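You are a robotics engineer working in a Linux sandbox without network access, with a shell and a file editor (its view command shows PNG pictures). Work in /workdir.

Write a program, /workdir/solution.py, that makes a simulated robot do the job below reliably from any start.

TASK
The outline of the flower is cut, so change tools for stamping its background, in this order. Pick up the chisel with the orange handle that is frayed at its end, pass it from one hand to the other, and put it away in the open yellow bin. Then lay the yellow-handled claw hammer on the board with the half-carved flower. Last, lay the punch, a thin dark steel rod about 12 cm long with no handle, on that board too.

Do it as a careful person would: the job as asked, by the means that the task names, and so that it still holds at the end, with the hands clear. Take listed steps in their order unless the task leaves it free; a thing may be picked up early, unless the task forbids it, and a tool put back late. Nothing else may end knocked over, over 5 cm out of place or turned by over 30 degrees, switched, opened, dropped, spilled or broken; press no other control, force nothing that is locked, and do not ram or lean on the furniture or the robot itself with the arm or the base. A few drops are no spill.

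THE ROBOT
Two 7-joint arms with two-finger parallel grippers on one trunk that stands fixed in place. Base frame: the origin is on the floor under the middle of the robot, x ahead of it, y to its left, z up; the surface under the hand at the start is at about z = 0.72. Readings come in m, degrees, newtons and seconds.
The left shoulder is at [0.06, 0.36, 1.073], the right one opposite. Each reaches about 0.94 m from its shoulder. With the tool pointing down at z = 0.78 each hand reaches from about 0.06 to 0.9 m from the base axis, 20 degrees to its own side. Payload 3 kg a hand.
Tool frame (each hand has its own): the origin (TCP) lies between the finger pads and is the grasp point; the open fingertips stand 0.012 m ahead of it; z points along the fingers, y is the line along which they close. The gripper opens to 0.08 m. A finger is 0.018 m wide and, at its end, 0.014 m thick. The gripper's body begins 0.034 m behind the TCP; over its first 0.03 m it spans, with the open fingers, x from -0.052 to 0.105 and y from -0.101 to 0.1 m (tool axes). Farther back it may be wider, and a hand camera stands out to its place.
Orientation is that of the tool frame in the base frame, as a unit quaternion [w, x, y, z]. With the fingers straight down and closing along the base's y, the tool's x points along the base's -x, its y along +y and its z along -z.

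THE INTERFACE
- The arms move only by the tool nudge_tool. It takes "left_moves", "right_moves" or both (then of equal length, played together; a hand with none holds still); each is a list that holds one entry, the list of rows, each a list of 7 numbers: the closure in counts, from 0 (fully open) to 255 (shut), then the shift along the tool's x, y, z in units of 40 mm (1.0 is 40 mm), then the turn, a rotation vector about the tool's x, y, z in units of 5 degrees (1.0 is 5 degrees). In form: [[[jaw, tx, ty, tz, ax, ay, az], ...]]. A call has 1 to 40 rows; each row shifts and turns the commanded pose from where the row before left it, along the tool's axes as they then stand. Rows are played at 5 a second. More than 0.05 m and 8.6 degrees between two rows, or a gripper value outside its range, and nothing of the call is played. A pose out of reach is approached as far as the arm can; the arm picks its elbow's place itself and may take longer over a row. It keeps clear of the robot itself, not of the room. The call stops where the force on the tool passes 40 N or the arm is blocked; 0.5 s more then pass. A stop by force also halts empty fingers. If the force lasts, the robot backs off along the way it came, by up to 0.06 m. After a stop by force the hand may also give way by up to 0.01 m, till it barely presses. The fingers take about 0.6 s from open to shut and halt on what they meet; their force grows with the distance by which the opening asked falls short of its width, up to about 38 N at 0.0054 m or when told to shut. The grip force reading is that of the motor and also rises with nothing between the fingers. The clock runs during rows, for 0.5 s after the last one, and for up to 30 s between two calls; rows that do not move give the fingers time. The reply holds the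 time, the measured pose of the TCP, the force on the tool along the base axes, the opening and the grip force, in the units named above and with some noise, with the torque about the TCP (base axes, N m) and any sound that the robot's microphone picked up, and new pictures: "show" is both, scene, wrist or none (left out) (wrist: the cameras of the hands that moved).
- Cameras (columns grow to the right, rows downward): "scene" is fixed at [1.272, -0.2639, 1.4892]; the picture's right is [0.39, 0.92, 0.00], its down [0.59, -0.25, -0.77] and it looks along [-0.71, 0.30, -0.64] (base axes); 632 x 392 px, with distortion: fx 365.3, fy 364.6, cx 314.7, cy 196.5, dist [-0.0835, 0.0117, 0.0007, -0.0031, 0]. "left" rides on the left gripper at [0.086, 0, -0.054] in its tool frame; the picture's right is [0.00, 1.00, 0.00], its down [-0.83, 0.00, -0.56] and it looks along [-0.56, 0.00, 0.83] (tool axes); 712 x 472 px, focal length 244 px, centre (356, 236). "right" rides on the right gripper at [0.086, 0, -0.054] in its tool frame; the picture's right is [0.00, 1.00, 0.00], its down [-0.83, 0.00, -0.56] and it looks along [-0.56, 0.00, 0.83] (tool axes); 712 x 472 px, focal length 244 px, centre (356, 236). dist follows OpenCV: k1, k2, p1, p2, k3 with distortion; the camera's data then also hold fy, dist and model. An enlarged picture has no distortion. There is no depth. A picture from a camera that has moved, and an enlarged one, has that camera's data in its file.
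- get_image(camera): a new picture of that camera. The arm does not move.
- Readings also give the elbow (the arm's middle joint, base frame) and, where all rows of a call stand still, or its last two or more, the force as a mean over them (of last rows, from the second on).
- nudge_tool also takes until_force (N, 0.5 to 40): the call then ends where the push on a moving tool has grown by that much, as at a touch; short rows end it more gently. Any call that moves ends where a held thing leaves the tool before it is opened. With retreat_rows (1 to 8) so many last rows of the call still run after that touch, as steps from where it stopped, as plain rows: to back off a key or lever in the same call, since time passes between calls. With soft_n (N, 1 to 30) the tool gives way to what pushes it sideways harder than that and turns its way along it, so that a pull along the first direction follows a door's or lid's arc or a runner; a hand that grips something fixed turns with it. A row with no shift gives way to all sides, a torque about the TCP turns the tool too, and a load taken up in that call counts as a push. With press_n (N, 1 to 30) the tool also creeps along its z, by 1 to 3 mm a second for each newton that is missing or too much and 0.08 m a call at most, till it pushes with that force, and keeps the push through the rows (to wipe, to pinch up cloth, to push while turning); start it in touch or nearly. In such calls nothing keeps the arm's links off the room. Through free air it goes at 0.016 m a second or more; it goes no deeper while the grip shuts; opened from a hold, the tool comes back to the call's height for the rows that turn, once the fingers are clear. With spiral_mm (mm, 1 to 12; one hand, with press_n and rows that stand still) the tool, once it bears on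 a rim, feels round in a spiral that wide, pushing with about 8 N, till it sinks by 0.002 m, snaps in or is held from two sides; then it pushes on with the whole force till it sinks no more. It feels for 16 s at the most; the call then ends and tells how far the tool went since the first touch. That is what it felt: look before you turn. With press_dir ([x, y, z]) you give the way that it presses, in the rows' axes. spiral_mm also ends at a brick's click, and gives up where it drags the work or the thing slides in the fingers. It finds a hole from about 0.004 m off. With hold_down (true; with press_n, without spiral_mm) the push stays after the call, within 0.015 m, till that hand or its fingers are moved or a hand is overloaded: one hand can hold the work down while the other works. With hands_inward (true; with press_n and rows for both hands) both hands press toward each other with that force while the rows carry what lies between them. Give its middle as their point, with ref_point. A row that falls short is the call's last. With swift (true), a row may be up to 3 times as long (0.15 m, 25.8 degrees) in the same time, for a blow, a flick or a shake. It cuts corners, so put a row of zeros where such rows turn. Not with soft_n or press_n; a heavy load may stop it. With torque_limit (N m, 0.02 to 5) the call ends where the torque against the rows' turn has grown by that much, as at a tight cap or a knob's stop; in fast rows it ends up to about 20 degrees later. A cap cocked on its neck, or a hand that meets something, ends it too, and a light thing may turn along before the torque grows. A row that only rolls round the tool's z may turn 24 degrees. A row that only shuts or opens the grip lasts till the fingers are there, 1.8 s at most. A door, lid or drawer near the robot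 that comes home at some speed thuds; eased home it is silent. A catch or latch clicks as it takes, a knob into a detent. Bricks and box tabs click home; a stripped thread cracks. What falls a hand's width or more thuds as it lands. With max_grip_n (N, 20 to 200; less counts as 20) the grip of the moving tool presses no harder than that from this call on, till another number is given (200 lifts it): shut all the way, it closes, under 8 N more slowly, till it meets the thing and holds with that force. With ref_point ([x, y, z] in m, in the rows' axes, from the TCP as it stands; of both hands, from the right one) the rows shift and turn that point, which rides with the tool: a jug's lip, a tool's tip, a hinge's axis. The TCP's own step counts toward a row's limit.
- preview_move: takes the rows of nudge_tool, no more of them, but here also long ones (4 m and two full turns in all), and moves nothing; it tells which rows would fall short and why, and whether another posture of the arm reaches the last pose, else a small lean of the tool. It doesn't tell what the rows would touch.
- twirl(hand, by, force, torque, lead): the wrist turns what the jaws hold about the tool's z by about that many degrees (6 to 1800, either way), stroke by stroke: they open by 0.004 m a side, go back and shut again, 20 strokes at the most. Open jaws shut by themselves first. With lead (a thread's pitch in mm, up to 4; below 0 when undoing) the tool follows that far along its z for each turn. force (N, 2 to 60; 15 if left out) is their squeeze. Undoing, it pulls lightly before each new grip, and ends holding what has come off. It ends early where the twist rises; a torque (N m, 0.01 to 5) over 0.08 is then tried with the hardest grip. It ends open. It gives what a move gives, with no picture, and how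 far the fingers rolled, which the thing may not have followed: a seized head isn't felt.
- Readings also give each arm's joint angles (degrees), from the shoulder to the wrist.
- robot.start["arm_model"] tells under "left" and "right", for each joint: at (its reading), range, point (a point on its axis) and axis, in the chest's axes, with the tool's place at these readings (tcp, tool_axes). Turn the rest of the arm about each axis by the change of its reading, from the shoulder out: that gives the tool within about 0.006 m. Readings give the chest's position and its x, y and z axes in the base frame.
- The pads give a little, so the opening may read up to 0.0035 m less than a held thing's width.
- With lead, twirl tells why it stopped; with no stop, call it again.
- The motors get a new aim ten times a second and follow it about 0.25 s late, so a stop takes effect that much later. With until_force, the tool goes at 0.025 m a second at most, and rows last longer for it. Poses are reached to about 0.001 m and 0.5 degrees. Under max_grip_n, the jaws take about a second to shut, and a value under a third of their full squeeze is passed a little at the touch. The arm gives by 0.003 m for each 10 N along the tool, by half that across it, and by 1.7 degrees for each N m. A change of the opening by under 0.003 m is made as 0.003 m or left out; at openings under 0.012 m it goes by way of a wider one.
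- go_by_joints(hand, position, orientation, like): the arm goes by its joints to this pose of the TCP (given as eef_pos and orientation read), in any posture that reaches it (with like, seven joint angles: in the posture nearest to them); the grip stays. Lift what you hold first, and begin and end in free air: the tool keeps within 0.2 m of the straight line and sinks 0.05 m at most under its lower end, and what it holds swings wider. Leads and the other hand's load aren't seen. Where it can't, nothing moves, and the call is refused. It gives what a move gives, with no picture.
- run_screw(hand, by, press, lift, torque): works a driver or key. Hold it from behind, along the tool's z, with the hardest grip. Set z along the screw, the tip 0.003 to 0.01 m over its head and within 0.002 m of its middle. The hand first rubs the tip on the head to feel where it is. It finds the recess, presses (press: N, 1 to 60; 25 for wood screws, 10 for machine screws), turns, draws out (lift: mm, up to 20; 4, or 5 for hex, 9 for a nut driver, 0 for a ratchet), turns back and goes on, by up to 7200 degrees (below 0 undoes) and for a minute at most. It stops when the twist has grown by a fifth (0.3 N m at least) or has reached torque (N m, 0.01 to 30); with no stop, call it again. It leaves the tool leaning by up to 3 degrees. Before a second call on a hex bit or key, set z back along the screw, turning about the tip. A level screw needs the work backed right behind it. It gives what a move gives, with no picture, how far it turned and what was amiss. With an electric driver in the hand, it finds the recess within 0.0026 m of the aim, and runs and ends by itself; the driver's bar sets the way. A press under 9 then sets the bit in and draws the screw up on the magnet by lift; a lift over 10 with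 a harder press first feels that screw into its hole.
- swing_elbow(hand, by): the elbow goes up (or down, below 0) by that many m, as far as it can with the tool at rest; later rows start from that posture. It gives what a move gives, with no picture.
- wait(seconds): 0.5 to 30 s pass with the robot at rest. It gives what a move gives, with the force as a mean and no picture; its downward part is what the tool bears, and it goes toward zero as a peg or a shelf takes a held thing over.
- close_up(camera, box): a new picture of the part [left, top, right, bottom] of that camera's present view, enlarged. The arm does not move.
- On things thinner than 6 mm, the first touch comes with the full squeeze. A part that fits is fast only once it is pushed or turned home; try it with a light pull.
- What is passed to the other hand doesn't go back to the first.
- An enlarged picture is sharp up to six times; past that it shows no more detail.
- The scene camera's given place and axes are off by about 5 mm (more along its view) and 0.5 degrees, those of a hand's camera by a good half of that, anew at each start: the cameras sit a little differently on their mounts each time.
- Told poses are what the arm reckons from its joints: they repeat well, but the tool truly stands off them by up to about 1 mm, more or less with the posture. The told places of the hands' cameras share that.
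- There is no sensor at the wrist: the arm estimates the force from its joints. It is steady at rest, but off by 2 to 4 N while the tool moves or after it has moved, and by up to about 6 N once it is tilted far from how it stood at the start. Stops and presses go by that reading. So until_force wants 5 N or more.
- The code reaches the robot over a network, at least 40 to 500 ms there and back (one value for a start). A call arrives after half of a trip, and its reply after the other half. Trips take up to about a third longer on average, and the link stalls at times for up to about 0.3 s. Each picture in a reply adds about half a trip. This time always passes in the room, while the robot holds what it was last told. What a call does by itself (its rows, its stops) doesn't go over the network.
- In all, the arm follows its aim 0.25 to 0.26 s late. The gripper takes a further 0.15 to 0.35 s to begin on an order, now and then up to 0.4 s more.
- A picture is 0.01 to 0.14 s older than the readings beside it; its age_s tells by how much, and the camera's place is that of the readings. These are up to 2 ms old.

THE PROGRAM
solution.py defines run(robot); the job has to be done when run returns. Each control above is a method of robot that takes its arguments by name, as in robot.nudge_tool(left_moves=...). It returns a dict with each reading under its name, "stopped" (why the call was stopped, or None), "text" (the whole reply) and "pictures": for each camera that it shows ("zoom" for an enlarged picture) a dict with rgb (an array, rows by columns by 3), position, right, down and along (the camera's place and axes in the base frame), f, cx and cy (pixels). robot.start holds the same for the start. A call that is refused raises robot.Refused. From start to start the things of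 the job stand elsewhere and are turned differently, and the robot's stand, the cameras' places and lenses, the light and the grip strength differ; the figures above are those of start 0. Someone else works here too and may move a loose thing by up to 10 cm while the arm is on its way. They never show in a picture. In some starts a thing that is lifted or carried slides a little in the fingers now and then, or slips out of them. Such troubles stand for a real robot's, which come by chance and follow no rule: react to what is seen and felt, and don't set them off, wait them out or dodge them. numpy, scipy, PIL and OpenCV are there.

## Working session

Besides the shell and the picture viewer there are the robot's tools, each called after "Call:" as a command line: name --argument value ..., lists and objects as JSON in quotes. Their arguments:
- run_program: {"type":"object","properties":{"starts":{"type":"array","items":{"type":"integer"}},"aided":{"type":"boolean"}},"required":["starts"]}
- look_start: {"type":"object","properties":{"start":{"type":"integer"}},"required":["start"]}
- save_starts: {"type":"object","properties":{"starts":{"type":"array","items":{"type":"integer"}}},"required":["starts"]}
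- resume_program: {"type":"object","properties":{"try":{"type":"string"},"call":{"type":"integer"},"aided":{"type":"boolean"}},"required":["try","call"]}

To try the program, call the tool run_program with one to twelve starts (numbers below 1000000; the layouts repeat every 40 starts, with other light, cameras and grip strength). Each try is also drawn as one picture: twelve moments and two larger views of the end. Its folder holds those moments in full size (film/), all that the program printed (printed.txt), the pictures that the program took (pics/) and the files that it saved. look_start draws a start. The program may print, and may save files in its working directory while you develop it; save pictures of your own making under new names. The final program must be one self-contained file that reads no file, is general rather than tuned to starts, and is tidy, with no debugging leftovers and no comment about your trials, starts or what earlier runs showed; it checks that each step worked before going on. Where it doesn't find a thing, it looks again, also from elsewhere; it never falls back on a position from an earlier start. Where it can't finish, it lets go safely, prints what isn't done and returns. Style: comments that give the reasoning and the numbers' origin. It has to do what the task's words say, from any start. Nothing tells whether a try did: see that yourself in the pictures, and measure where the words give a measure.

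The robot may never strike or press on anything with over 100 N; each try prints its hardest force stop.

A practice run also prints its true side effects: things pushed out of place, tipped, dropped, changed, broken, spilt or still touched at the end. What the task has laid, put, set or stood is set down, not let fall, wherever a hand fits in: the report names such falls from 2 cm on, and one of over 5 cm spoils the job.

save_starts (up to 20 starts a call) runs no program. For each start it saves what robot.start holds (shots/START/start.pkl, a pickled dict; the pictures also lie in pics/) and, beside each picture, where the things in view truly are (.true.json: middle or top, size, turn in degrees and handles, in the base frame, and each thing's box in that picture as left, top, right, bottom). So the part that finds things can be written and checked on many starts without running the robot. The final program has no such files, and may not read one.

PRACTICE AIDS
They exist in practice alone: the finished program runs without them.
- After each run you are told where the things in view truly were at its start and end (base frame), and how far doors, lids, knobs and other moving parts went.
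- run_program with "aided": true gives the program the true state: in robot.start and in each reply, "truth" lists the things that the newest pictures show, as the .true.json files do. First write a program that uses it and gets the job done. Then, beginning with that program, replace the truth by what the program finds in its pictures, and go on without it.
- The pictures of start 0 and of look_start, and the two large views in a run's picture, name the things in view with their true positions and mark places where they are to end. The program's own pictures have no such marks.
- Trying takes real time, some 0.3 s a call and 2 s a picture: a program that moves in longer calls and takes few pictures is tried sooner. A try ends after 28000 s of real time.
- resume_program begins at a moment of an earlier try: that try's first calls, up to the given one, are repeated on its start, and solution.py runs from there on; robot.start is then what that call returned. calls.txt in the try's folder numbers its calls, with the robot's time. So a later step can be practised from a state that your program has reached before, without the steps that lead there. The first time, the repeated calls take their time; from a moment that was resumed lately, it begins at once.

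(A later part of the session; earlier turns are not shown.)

Call:
run_program --starts '[3,4,7,10,12,13]' --aided true

```text
start 3: the program ran to its end; ended at 167 s after 90 calls; force stops 0; side effects: offcut bin was pushed out of place; chisel was dropped, not set down; flat chisel with the frayed handle was let fall 10 cm into its place; picture: runs/014_start3/film.png
truly, at the start (base frame, m): flat chisel with the frayed handle middle [0.728, -0.325, 0.734], turned 101.0 degrees; offcut bin middle [0.516, 0.235, 0.783], turned -34.0 degrees; claw hammer middle [0.847, 0.041, 0.734], turned 102.0 degrees; half-carved flower board middle [0.543, -0.134, 0.729], turned 91.0 degrees; matting punch middle [0.866, 0.311, 0.725], turned 29.0 degrees; wood chip middle [0.57, 0.395, 0.721], turned -161.0 degrees; folded sanding pad middle [0.738, -0.219, 0.724]; pink table cover middle [0.642, -0.225, 0.699], its own corners [[1.018, -0.503, 0.595], [1.018, 0.17, 0.72], [0.397, 0.158, 0.595], [0.363, -0.537, 0.561]], 76% lying open; wood chip middle [0.46, 0.405, 0.721], turned -105.0 degrees
truly, at the end (base frame, m): flat chisel with the frayed handle middle [0.444, 0.341, 0.736], turned 19.0 degrees; offcut bin middle [0.434, 0.364, 0.783], turned -87.0 degrees; claw hammer middle [0.54, -0.135, 0.752], turned -179.0 degrees; half-carved flower board middle [0.545, -0.136, 0.729], turned 91.0 degrees; matting punch middle [0.48, -0.105, 0.743], turned 91.0 degrees; practice blank middle [0.495, 0.6, 0.729], turned 92.0 degrees; pencil middle [0.605, 0.51, 0.724], turned 93.0 degrees; wood chip middle [0.645, 0.64, 0.721], turned 95.0 degrees
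truly, parts that move: left bench drawer slides from 0 (shut) to 300 (open) mm: 0 at the start, 0 to 0 on the way, 0 at the end; right bench drawer slides from 0 (shut) to 300 (open) mm: 0 at the start, 0 to 0 on the way, 0 at the end
chisel right [ 0.74 -0.37  0.74  1.76  0.  ] -0.05 0.2
   inhand right chisel off [ 0.     -0.0001  0.0009] tilt 14 exp 3 w 0.0291 t 20.5
   inhand left chisel off [0.0015 0.0005 0.0009] tilt 15 exp 7 w 0.0117 t 44.4
   MOVED offcut bin [0.516, 0.235, 0.783] -34.0 -> [0.46, 0.294, 0.783] -68.0 0
   inhand left chisel off [0.0147 0.0002 0.0255] tilt 39 exp 21 w 0.0117 t 49.0
again: the chisel met something on its way into the bin 59.4
   MOVED offcut bin [0.46, 0.294, 0.783] -68.0 -> [0.435, 0.363, 0.783] -87.0 0
   inhand left chisel off [-0.001  -0.0004 -0.0639] tilt 18 exp 21 w 0.0115 t 60.8
   MOVED flat chisel with the frayed handle [0.433, 0.364, 0.84] 13.0 -> [0.444, 0.341, 0.736] 19.0 158
hammer left [ 0.77  0.02  0.74 -2.93  0.14] -0.08 0.6
   inhand left hammer off [-0.0013 -0.0057 -0.    ] tilt 1 exp 0 w 0.0277 t 97.4
   inhand left hammer off [-0.0072 -0.0059 -0.0391] tilt 34 exp 0 w 0.0278 t 104.1
set down 0.0017291957937752844 [-0.7  0.6 -0.8] [-0.08 -0.12 -0.06]
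   inhand left hammer off [-0.0008 -0.005   0.0018] tilt 1 exp 0 w 0.0278 t 111.2
margin 0.01850076152421807
punch left [ 0.86  0.31  0.74 -2.64  0.17] 0.0 0.7
   inhand left punch off [ 0.0011 -0.0001 -0.0001] tilt 0 exp 0 w 0.0098 t 140.5
set down -0.0006068784574819741 [-0.1  0.7  1.3] [-0.13  0.01  0.07]
margin 0.02403316739826576

start 4: the program ran to its end; ended at 133 s after 83 calls; force stops 0; side effects: none; picture: runs/014_start4/film.png
truly, at the start (base frame, m): flat chisel with the frayed handle middle [0.626, -0.325, 0.734], turned 100.0 degrees; offcut bin middle [0.419, 0.269, 0.783], turned 80.0 degrees; claw hammer middle [0.747, 0.041, 0.734], turned 102.0 degrees; half-carved flower board middle [0.457, -0.122, 0.729], turned -88.0 degrees; matting punch middle [0.897, 0.222, 0.725], turned -129.0 degrees; folded sanding pad middle [0.638, -0.219, 0.724]; pink table cover middle [0.541, -0.225, 0.699], its own corners [[0.918, -0.503, 0.595], [0.918, 0.17, 0.72], [0.298, 0.158, 0.595], [0.263, -0.538, 0.561]], 76% lying open; gouge middle [0.696, 0.403, 0.732], turned -179.0 degrees; wood chip middle [0.47, 0.395, 0.721], turned -161.0 degrees; wrapped sweet middle [0.671, -0.048, 0.726], turned 140.0 degrees; narrow chisel middle [0.731, 0.451, 0.732], turned -174.0 degrees
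truly, at the end (base frame, m): flat chisel with the frayed handle middle [0.42, 0.306, 0.736], turned -3.0 degrees; offcut bin middle [0.419, 0.268, 0.783], turned 80.0 degrees; claw hammer middle [0.451, -0.123, 0.752], turned -178.0 degrees; half-carved flower board middle [0.457, -0.123, 0.729], turned -88.0 degrees; matting punch middle [0.508, -0.032, 0.743], turned 78.0 degrees; pencil middle [0.505, 0.51, 0.724], turned 93.0 degrees; practice blank middle [0.395, 0.6, 0.729], turned 92.0 degrees; wooden mallet middle [0.7, 0.705, 0.75], turned -178.0 degrees; gouge middle [0.696, 0.403, 0.732], turned -179.0 degrees; diamond honing plate middle [0.72, 0.575, 0.728], turned -180.0 degrees; narrow chisel middle [0.731, 0.451, 0.732], turned -174.0 degrees
chisel right [ 0.63 -0.37  0.74  1.75  0.  ] -0.05 1.7
   inhand right chisel off [-0.0002 -0.0001 -0.0002] tilt 8 exp 3 w 0.0293 t 18.3
   inhand left chisel off [-0.001   0.0004 -0.0006] tilt 10 exp 7 w 0.0114 t 38.5
   MOVED flat chisel with the frayed handle [0.411, 0.269, 0.778] 6.0 -> [0.42, 0.306, 0.736] -3.0 161
hammer left [ 0.67  0.02  0.74 -2.93  0.  ] -0.08 0.5
   inhand left hammer off [-0.0011 -0.0059 -0.0002] tilt 1 exp 0 w 0.0277 t 70.9
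set down 0.00039999999999995595 [ 0.1 -1.2 -5.1] [ 0.12 -0.09 -0.02]
margin 0.018503045864904442
punch left [ 0.87  0.19  0.74 -2.51  0.35] 0.042 2.1
   inhand left punch off [ 0.0016  0.0017 -0.0004] tilt 2 exp 0 w 0.0075 t 107.0
set down -0.00031247259603617294 [0.2 0.2 1.9] [ 0.12 -0.13 -0.09]
margin 0.019291431259716444

start 7: the program ran to its end; ended at 247 s after 178 calls; force stops 0; side effects: none; picture: runs/014_start7/film.png
truly, at the start (base frame, m): flat chisel with the frayed handle middle [0.677, -0.375, 0.734], turned 100.0 degrees; offcut bin middle [0.567, 0.228, 0.783], turned -82.0 degrees; claw hammer middle [0.797, -0.009, 0.734], turned 102.0 degrees; half-carved flower board middle [0.543, -0.211, 0.729], turned 90.0 degrees; matting punch middle [0.895, 0.233, 0.725], turned 94.0 degrees; pink table cover middle [0.592, -0.275, 0.699], its own corners [[0.968, -0.553, 0.595], [0.968, 0.12, 0.72], [0.347, 0.108, 0.595], [0.311, -0.582, 0.56]], 76% lying open; wood chip middle [0.52, 0.345, 0.721], turned -161.0 degrees; folded sanding pad middle [0.688, -0.269, 0.724]; wood chip middle [0.41, 0.355, 0.721], turned -105.0 degrees; wrapped sweet middle [0.721, -0.098, 0.726], turned 140.0 degrees; gouge middle [0.746, 0.353, 0.732], turned -179.0 degrees
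truly, at the end (base frame, m): flat chisel with the frayed handle middle [0.694, 0.0, 0.746], turned -148.0 degrees; offcut bin middle [0.567, 0.228, 0.783], turned -82.0 degrees; claw hammer middle [0.797, -0.009, 0.734], turned 102.0 degrees; half-carved flower board middle [0.543, -0.211, 0.729], turned 90.0 degrees; matting punch middle [0.55, -0.267, 0.743], turned -52.0 degrees; practice blank middle [0.445, 0.55, 0.729], turned 92.0 degrees; pencil middle [0.555, 0.46, 0.724], turned 93.0 degrees; wooden mallet middle [0.75, 0.655, 0.75], turned -178.0 degrees; pink table cover middle [0.592, -0.275, 0.699], its own corners [[0.968, -0.553, 0.595], [0.968, 0.12, 0.72], [0.347, 0.108, 0.595], [0.313, -0.585, 0.56]], 76% lying open
truly, parts that move: left bench drawer slides from 0 (shut) to 300 (open) mm: 0 at the start, 0 to 0 on the way, 0 at the end
chisel right [ 0.69 -0.42  0.74  1.75  0.  ] -0.05 0.2
   inhand right chisel off [-0.0003 -0.0002 -0.    ] tilt 9 exp 3 w 0.0293 t 18.7
again: the chisel slipped out of the right hand 20.1
chisel right [ 0.69 -0.43  0.74  1.73  0.  ] -0.05 0.0
   inhand right chisel off [ 0.0001 -0.0006  0.0006] tilt 3 exp 3 w 0.0293 t 35.7
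   inhand right chisel off [ 0.0037 -0.0006  0.0067] tilt 1 exp 7 w 0.0293 t 40.1
again: the blade was missed 54.4
again: the blade was missed 69.4
again: the blade was missed 83.7
again: the blade was missed 97.8
again: the blade was missed 112.8
   inhand right chisel off [ 0.0058 -0.0002  0.0095] tilt 42 exp 33 w 0.0293 t 121.7
hammer right [ 0.72 -0.03  0.74  3.35  0.  ] -0.08 0.6
   MOVED flat chisel with the frayed handle [0.73, 0.027, 0.914] 149.0 -> [0.68, -0.028, 0.758] -162.0 60
again: the fingers came down on something by the hammer 130.7
   MOVED flat chisel with the frayed handle [0.68, -0.028, 0.758] -162.0 -> [0.689, -0.003, 0.747] -149.0 174
hammer right [ 0.72 -0.03  0.74  3.35  0.  ] -0.08 0.5
again: the fingers came down on something by the hammer 142.5
hammer right [ 0.72 -0.03  0.74  3.35  0.  ] -0.08 0.5
again: the fingers came down on something by the hammer 154.4
hammer right [ 0.72 -0.03  0.74  3.35  0.  ] -0.08 0.5
again: the fingers came down on something by the hammer 166.4
hammer right [ 0.72 -0.03  0.74  3.35  0.  ] -0.08 0.5
again: the fingers came down on something by the hammer 178.2
hammer right [ 0.72 -0.03  0.74  3.35  0.  ] -0.08 0.5
again: the fingers came down on something by the hammer 190.1
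punch left [ 0.89  0.27  0.74 -2.44  0.35] 0.042 8.3
   inhand left punch off [-0.003  -0.0016 -0.0018] tilt 4 exp 0 w 0.0074 t 221.5
set down 0.0015875274039638398 [ 1.1 -2.6  1.6] [ 0.32 -0.03 -0.05]
margin 0.04625428033241449

start 10: the program ran to its end; ended at 257 s after 131 calls; force stops 0; side effects: offcut bin was pushed out of place; punch is still touched; chisel was dropped, not set down; flat chisel with the frayed handle was let fall 7 cm into its place; picture: runs/014_start10/film.png
truly, at the start (base frame, m): flat chisel with the frayed handle middle [0.777, -0.325, 0.734], turned 100.0 degrees; offcut bin middle [0.58, 0.268, 0.783], turned -111.0 degrees; claw hammer middle [0.897, 0.041, 0.734], turned 102.0 degrees; half-carved flower board middle [0.582, -0.207, 0.729], turned 105.0 degrees; matting punch middle [0.943, 0.267, 0.725], turned 149.0 degrees; pink table cover middle [0.691, -0.225, 0.699], its own corners [[1.068, -0.503, 0.595], [1.068, 0.17, 0.72], [0.447, 0.158, 0.595], [0.414, -0.537, 0.561]], 76% lying open; wood chip middle [0.62, 0.395, 0.721], turned -161.0 degrees
truly, at the end (base frame, m): offcut bin middle [0.615, 0.343, 0.782], turned -119.0 degrees; claw hammer middle [0.587, -0.225, 0.752], turned -165.0 degrees; half-carved flower board middle [0.587, -0.208, 0.729], turned 105.0 degrees; matting punch middle [0.448, 0.501, 1.043], turned -90.0 degrees; practice blank middle [0.545, 0.601, 0.729], turned 92.0 degrees
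chisel right [ 0.79 -0.37  0.74  1.75  0.  ] -0.05 0.2
   inhand right chisel off [0.0001 0.0003 0.0003] tilt 9 exp 3 w 0.0293 t 21.8
   inhand left chisel off [0.0101 0.001  0.0223] tilt 21 exp 7 w 0.0118 t 47.0
   MOVED offcut bin [0.58, 0.268, 0.783] -111.0 -> [0.6, 0.335, 0.782] -122.0 0
   inhand left chisel off [0.0167 0.0002 0.03  ] tilt 41 exp 21 w 0.0118 t 51.8
again: the chisel slipped out of the left hand 53.8
   MOVED flat chisel with the frayed handle [0.598, 0.266, 0.907] -4.0 -> [0.621, 0.339, 0.736] 122.0 8
   MOVED offcut bin [0.6, 0.335, 0.782] -122.0 -> [0.615, 0.343, 0.782] -119.0 0
again: no hand can take the chisel 59.1
again: no hand can take the chisel 64.1
again: no hand can take the chisel 68.7
again: no hand can take the chisel 73.2
again: no hand can take the chisel 77.7
hammer right [0.81 0.02 0.74 3.35 0.42] -0.088 1.4
   inhand right hammer off [-0.0007 -0.0054 -0.0001] tilt 1 exp 0 w 0.0278 t 104.3
   inhand right hammer off [-0.0029 -0.0053 -0.0667] tilt 51 exp 0 w 0.0277 t 106.6
set down 0.0019593636270722747 [-0.9 -1.1 -0.4] [-0.2   0.34  0.1 ]
   inhand right hammer off [-0.0002 -0.006   0.0024] tilt 1 exp 0 w 0.0277 t 124.9
margin 0.018392969452070633
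punch left [ 0.9   0.29  0.74 -3.42  0.35] 0.042 4.4
   inhand left punch off [ 0.001  -0.0022  0.0002] tilt 0 exp 0 w 0.0077 t 149.3
   inhand left punch off [-0.0071 -0.0011  0.012 ] tilt 24 exp 0 w 0.0074 t 151.5
   inhand left punch off [-0.0084  0.0009  0.0132] tilt 27 exp 0 w 0.0074 t 162.3
again: the punch slipped out of the left hand 167.4
   MOVED matting punch [0.499, -0.14, 0.789] -75.0 -> [0.474, -0.062, 0.743] -75.0 0
punch left [ 0.47 -0.06  0.75 -1.31  0.  ] 0.0 0.5
   inhand left punch off [0.001  0.0011 0.0001] tilt 0 exp 0 w 0.0098 t 203.8
again: nothing bears the tool 217.6
again: nothing bears the tool 228.8
again: the left hand did not arrive: out of reach 233.5
again: nothing bears the tool 245.2
again: the left hand did not arrive: out of reach 249.3

start 12: the program ran to its end; ended at 175 s after 112 calls; force stops 4, the hardest at 76 N; side effects: chip was pushed out of place; gouge was pushed out of place; pencil was pushed out of place; offcut bin was pushed out of place; picture: runs/014_start12/film.png
truly, at the start (base frame, m): flat chisel with the frayed handle middle [0.677, -0.325, 0.734], turned 100.0 degrees; offcut bin middle [0.613, 0.271, 0.783], turned 98.0 degrees; claw hammer middle [0.797, 0.041, 0.734], turned 102.0 degrees; half-carved flower board middle [0.472, -0.227, 0.729], turned -91.0 degrees; matting punch middle [0.835, 0.302, 0.725], turned -45.0 degrees; folded sanding pad middle [0.688, -0.219, 0.724]; pink table cover middle [0.592, -0.225, 0.699], its own corners [[0.968, -0.503, 0.595], [0.968, 0.17, 0.72], [0.348, 0.158, 0.595], [0.312, -0.531, 0.56]], 76% lying open; wood chip middle [0.52, 0.395, 0.721], turned -161.0 degrees; gouge middle [0.746, 0.403, 0.732], turned -179.0 degrees
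truly, at the end (base frame, m): flat chisel with the frayed handle middle [0.475, -0.044, 0.766], turned -90.0 degrees; offcut bin middle [0.618, 0.374, 0.782], turned 46.0 degrees; claw hammer middle [0.478, -0.215, 0.752], turned 0.0 degrees; half-carved flower board middle [0.472, -0.229, 0.729], turned -91.0 degrees; matting punch middle [0.407, -0.225, 0.743], turned -90.0 degrees; practice blank middle [0.445, 0.601, 0.729], turned 92.0 degrees; pencil middle [0.566, 0.581, 0.724], turned 118.0 degrees; wood chip middle [0.595, 0.64, 0.721], turned 95.0 degrees; wooden mallet middle [0.75, 0.705, 0.75], turned -178.0 degrees
.096  -0.0008  0.0645] tilt 94 exp 22 w 0.0118 t 49.4
again: the left hand did not arrive: stopped in row 4 (left hand): the force on the tool passed its limit at 76 N (the readings are from after the stop); the commanded pose is now the measured one 51.1
   inhand left chisel off [0.0977 0.0002 0.0338] tilt 94 exp 21 w 0.0115 t 52.1
again: the left hand did not arrive: stopped in row 3 (left hand): the force on the tool passed its limit at 58 N (the readings are from after the stop); the commanded pose is now the measured one 53.4
again: the left hand did not arrive: stopped in row 3 (left hand): the force on the tool passed its limit at 55 N (the readings are from after the stop); the commanded pose is now the measured one 55.7
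again: the chisel met something on its way into the bin 64.8
   inhand left chisel off [0.093  0.0003 0.0335] tilt 91 exp 22 w 0.0115 t 65.7
again: the chisel met something on its way into the bin 74.0
   MOVED offcut bin [0.62, 0.399, 0.782] 56.0 -> [0.618, 0.374, 0.782] 46.0 0
   inhand left chisel off [0.1145 0.0009 0.03  ] tilt 108 exp 22 w 0.0112 t 79.2
hammer left [0.72 0.02 0.74 0.19 0.  ] -0.08 0.6
   MOVED flat chisel with the frayed handle [0.745, 0.127, 0.876] -61.0 -> [0.629, 0.005, 0.748] 1.0 175
   inhand left hammer off [0.0005 0.0064 0.0003] tilt 1 exp 0 w 0.0278 t 91.4
   MOVED flat chisel with the frayed handle [0.628, 0.005, 0.748] 2.0 -> [0.615, 0.001, 0.768] 7.0 136
   inhand left hammer off [ 0.0166  0.0067 -0.0449] tilt 40 exp 0 w 0.028 t 93.0
   MOVED flat chisel with the frayed handle [0.615, 0.001, 0.768] 7.0 -> [0.481, -0.061, 0.784] -88.0 152
set down 0.0024999999999999467 [ 0.7  1.  -0.7] [0.2 0.  0. ]
   MOVED flat chisel with the frayed handle [0.481, -0.061, 0.784] -88.0 -> [0.482, -0.049, 0.772] -88.0 165
   inhand left hammer off [-0.0005  0.0069  0.0027] tilt 1 exp 0 w 0.0278 t 104.1
   MOVED flat chisel with the frayed handle [0.482, -0.049, 0.772] -88.0 -> [0.481, -0.046, 0.769] -87.0 158
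margin 0.017745247519183598
punch left [ 0.86  0.27  0.74 -0.79 -0.17] 0.042 1.4
   inhand left punch off [-0.0004 -0.0006  0.0006] tilt 0 exp 0 w 0.0085 t 130.9
again: nothing bears the tool 145.1
   inhand left punch off [-0.0006 -0.0003 -0.0049] tilt 5 exp 0 w 0.0083 t 149.4
again: nothing bears the tool 155.7
set down -0.002106878457482031 [-0.6  1.6  1.9] [0.02 0.06 0.  ]
   MOVED flat chisel with the frayed handle [0.479, -0.043, 0.768] -88.0 -> [0.475, -0.044, 0.766] -90.0 163
margin 0.0205151126479094

start 13: the program ran to its end; ended at 148 s after 85 calls; force stops 0; side effects: none; picture: runs/014_start13/film.png
truly, at the start (base frame, m): flat chisel with the frayed handle middle [0.726, -0.325, 0.734], turned 100.0 degrees; offcut bin middle [0.649, 0.267, 0.783], turned -90.0 degrees; claw hammer middle [0.847, 0.041, 0.734], turned 102.0 degrees; half-carved flower board middle [0.551, -0.29, 0.729], turned -81.0 degrees; matting punch middle [0.836, 0.33, 0.725], turned 24.0 degrees; pink table cover middle [0.642, -0.225, 0.699], its own corners [[1.018, -0.503, 0.595], [1.018, 0.17, 0.72], [0.397, 0.158, 0.595], [0.363, -0.537, 0.561]], 76% lying open; folded sanding pad middle [0.738, -0.219, 0.724]; wrapped sweet middle [0.771, -0.048, 0.726], turned 140.0 degrees
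truly, at the end (base frame, m): offcut bin middle [0.649, 0.267, 0.783], turned -90.0 degrees; claw hammer middle [0.551, -0.306, 0.752], turned -171.0 degrees; half-carved flower board middle [0.553, -0.291, 0.729], turned -81.0 degrees; matting punch middle [0.489, -0.302, 0.743], turned 99.0 degrees; practice blank middle [0.495, 0.6, 0.729], turned 92.0 degrees; pencil middle [0.605, 0.51, 0.724], turned 93.0 degrees
chisel right [ 0.73 -0.37  0.74  1.75  0.  ] -0.05 0.2
   inhand right chisel off [-0.0001 -0.0001 -0.0002] tilt 8 exp 3 w 0.0293 t 18.3
   inhand left chisel off [ 0.0016 -0.001   0.0041] tilt 11 exp 8 w 0.0117 t 39.5
   inhand left chisel off [-0.0006 -0.0006 -0.0003] tilt 21 exp 21 w 0.0117 t 53.5
   MOVED flat chisel with the frayed handle [0.648, 0.266, 0.777] 16.0 -> [0.657, 0.274, 0.736] 13.0 8
hammer right [ 0.77  0.02  0.74  0.21 -0.14] -0.08 0.7
   inhand right hammer off [-0.0003  0.0052 -0.0003] tilt 1 exp 0 w 0.0277 t 79.4
set down -0.00027080420622471735 [ 0.5 -1.1 -6.8] [ 0.11 -0.02  0.15]
margin 0.019178106343206304
punch left [ 0.84  0.33  0.73 -2.46  0.  ] 0.0 1.2
   inhand left punch off [-0.0005  0.0003 -0.0002] tilt 0 exp 0 w 0.0099 t 117.7
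set down 0.0 [ 0.1  0.1 -0.4] [ 0.06  0.03 -0.03]
margin 0.023386109302618602
```

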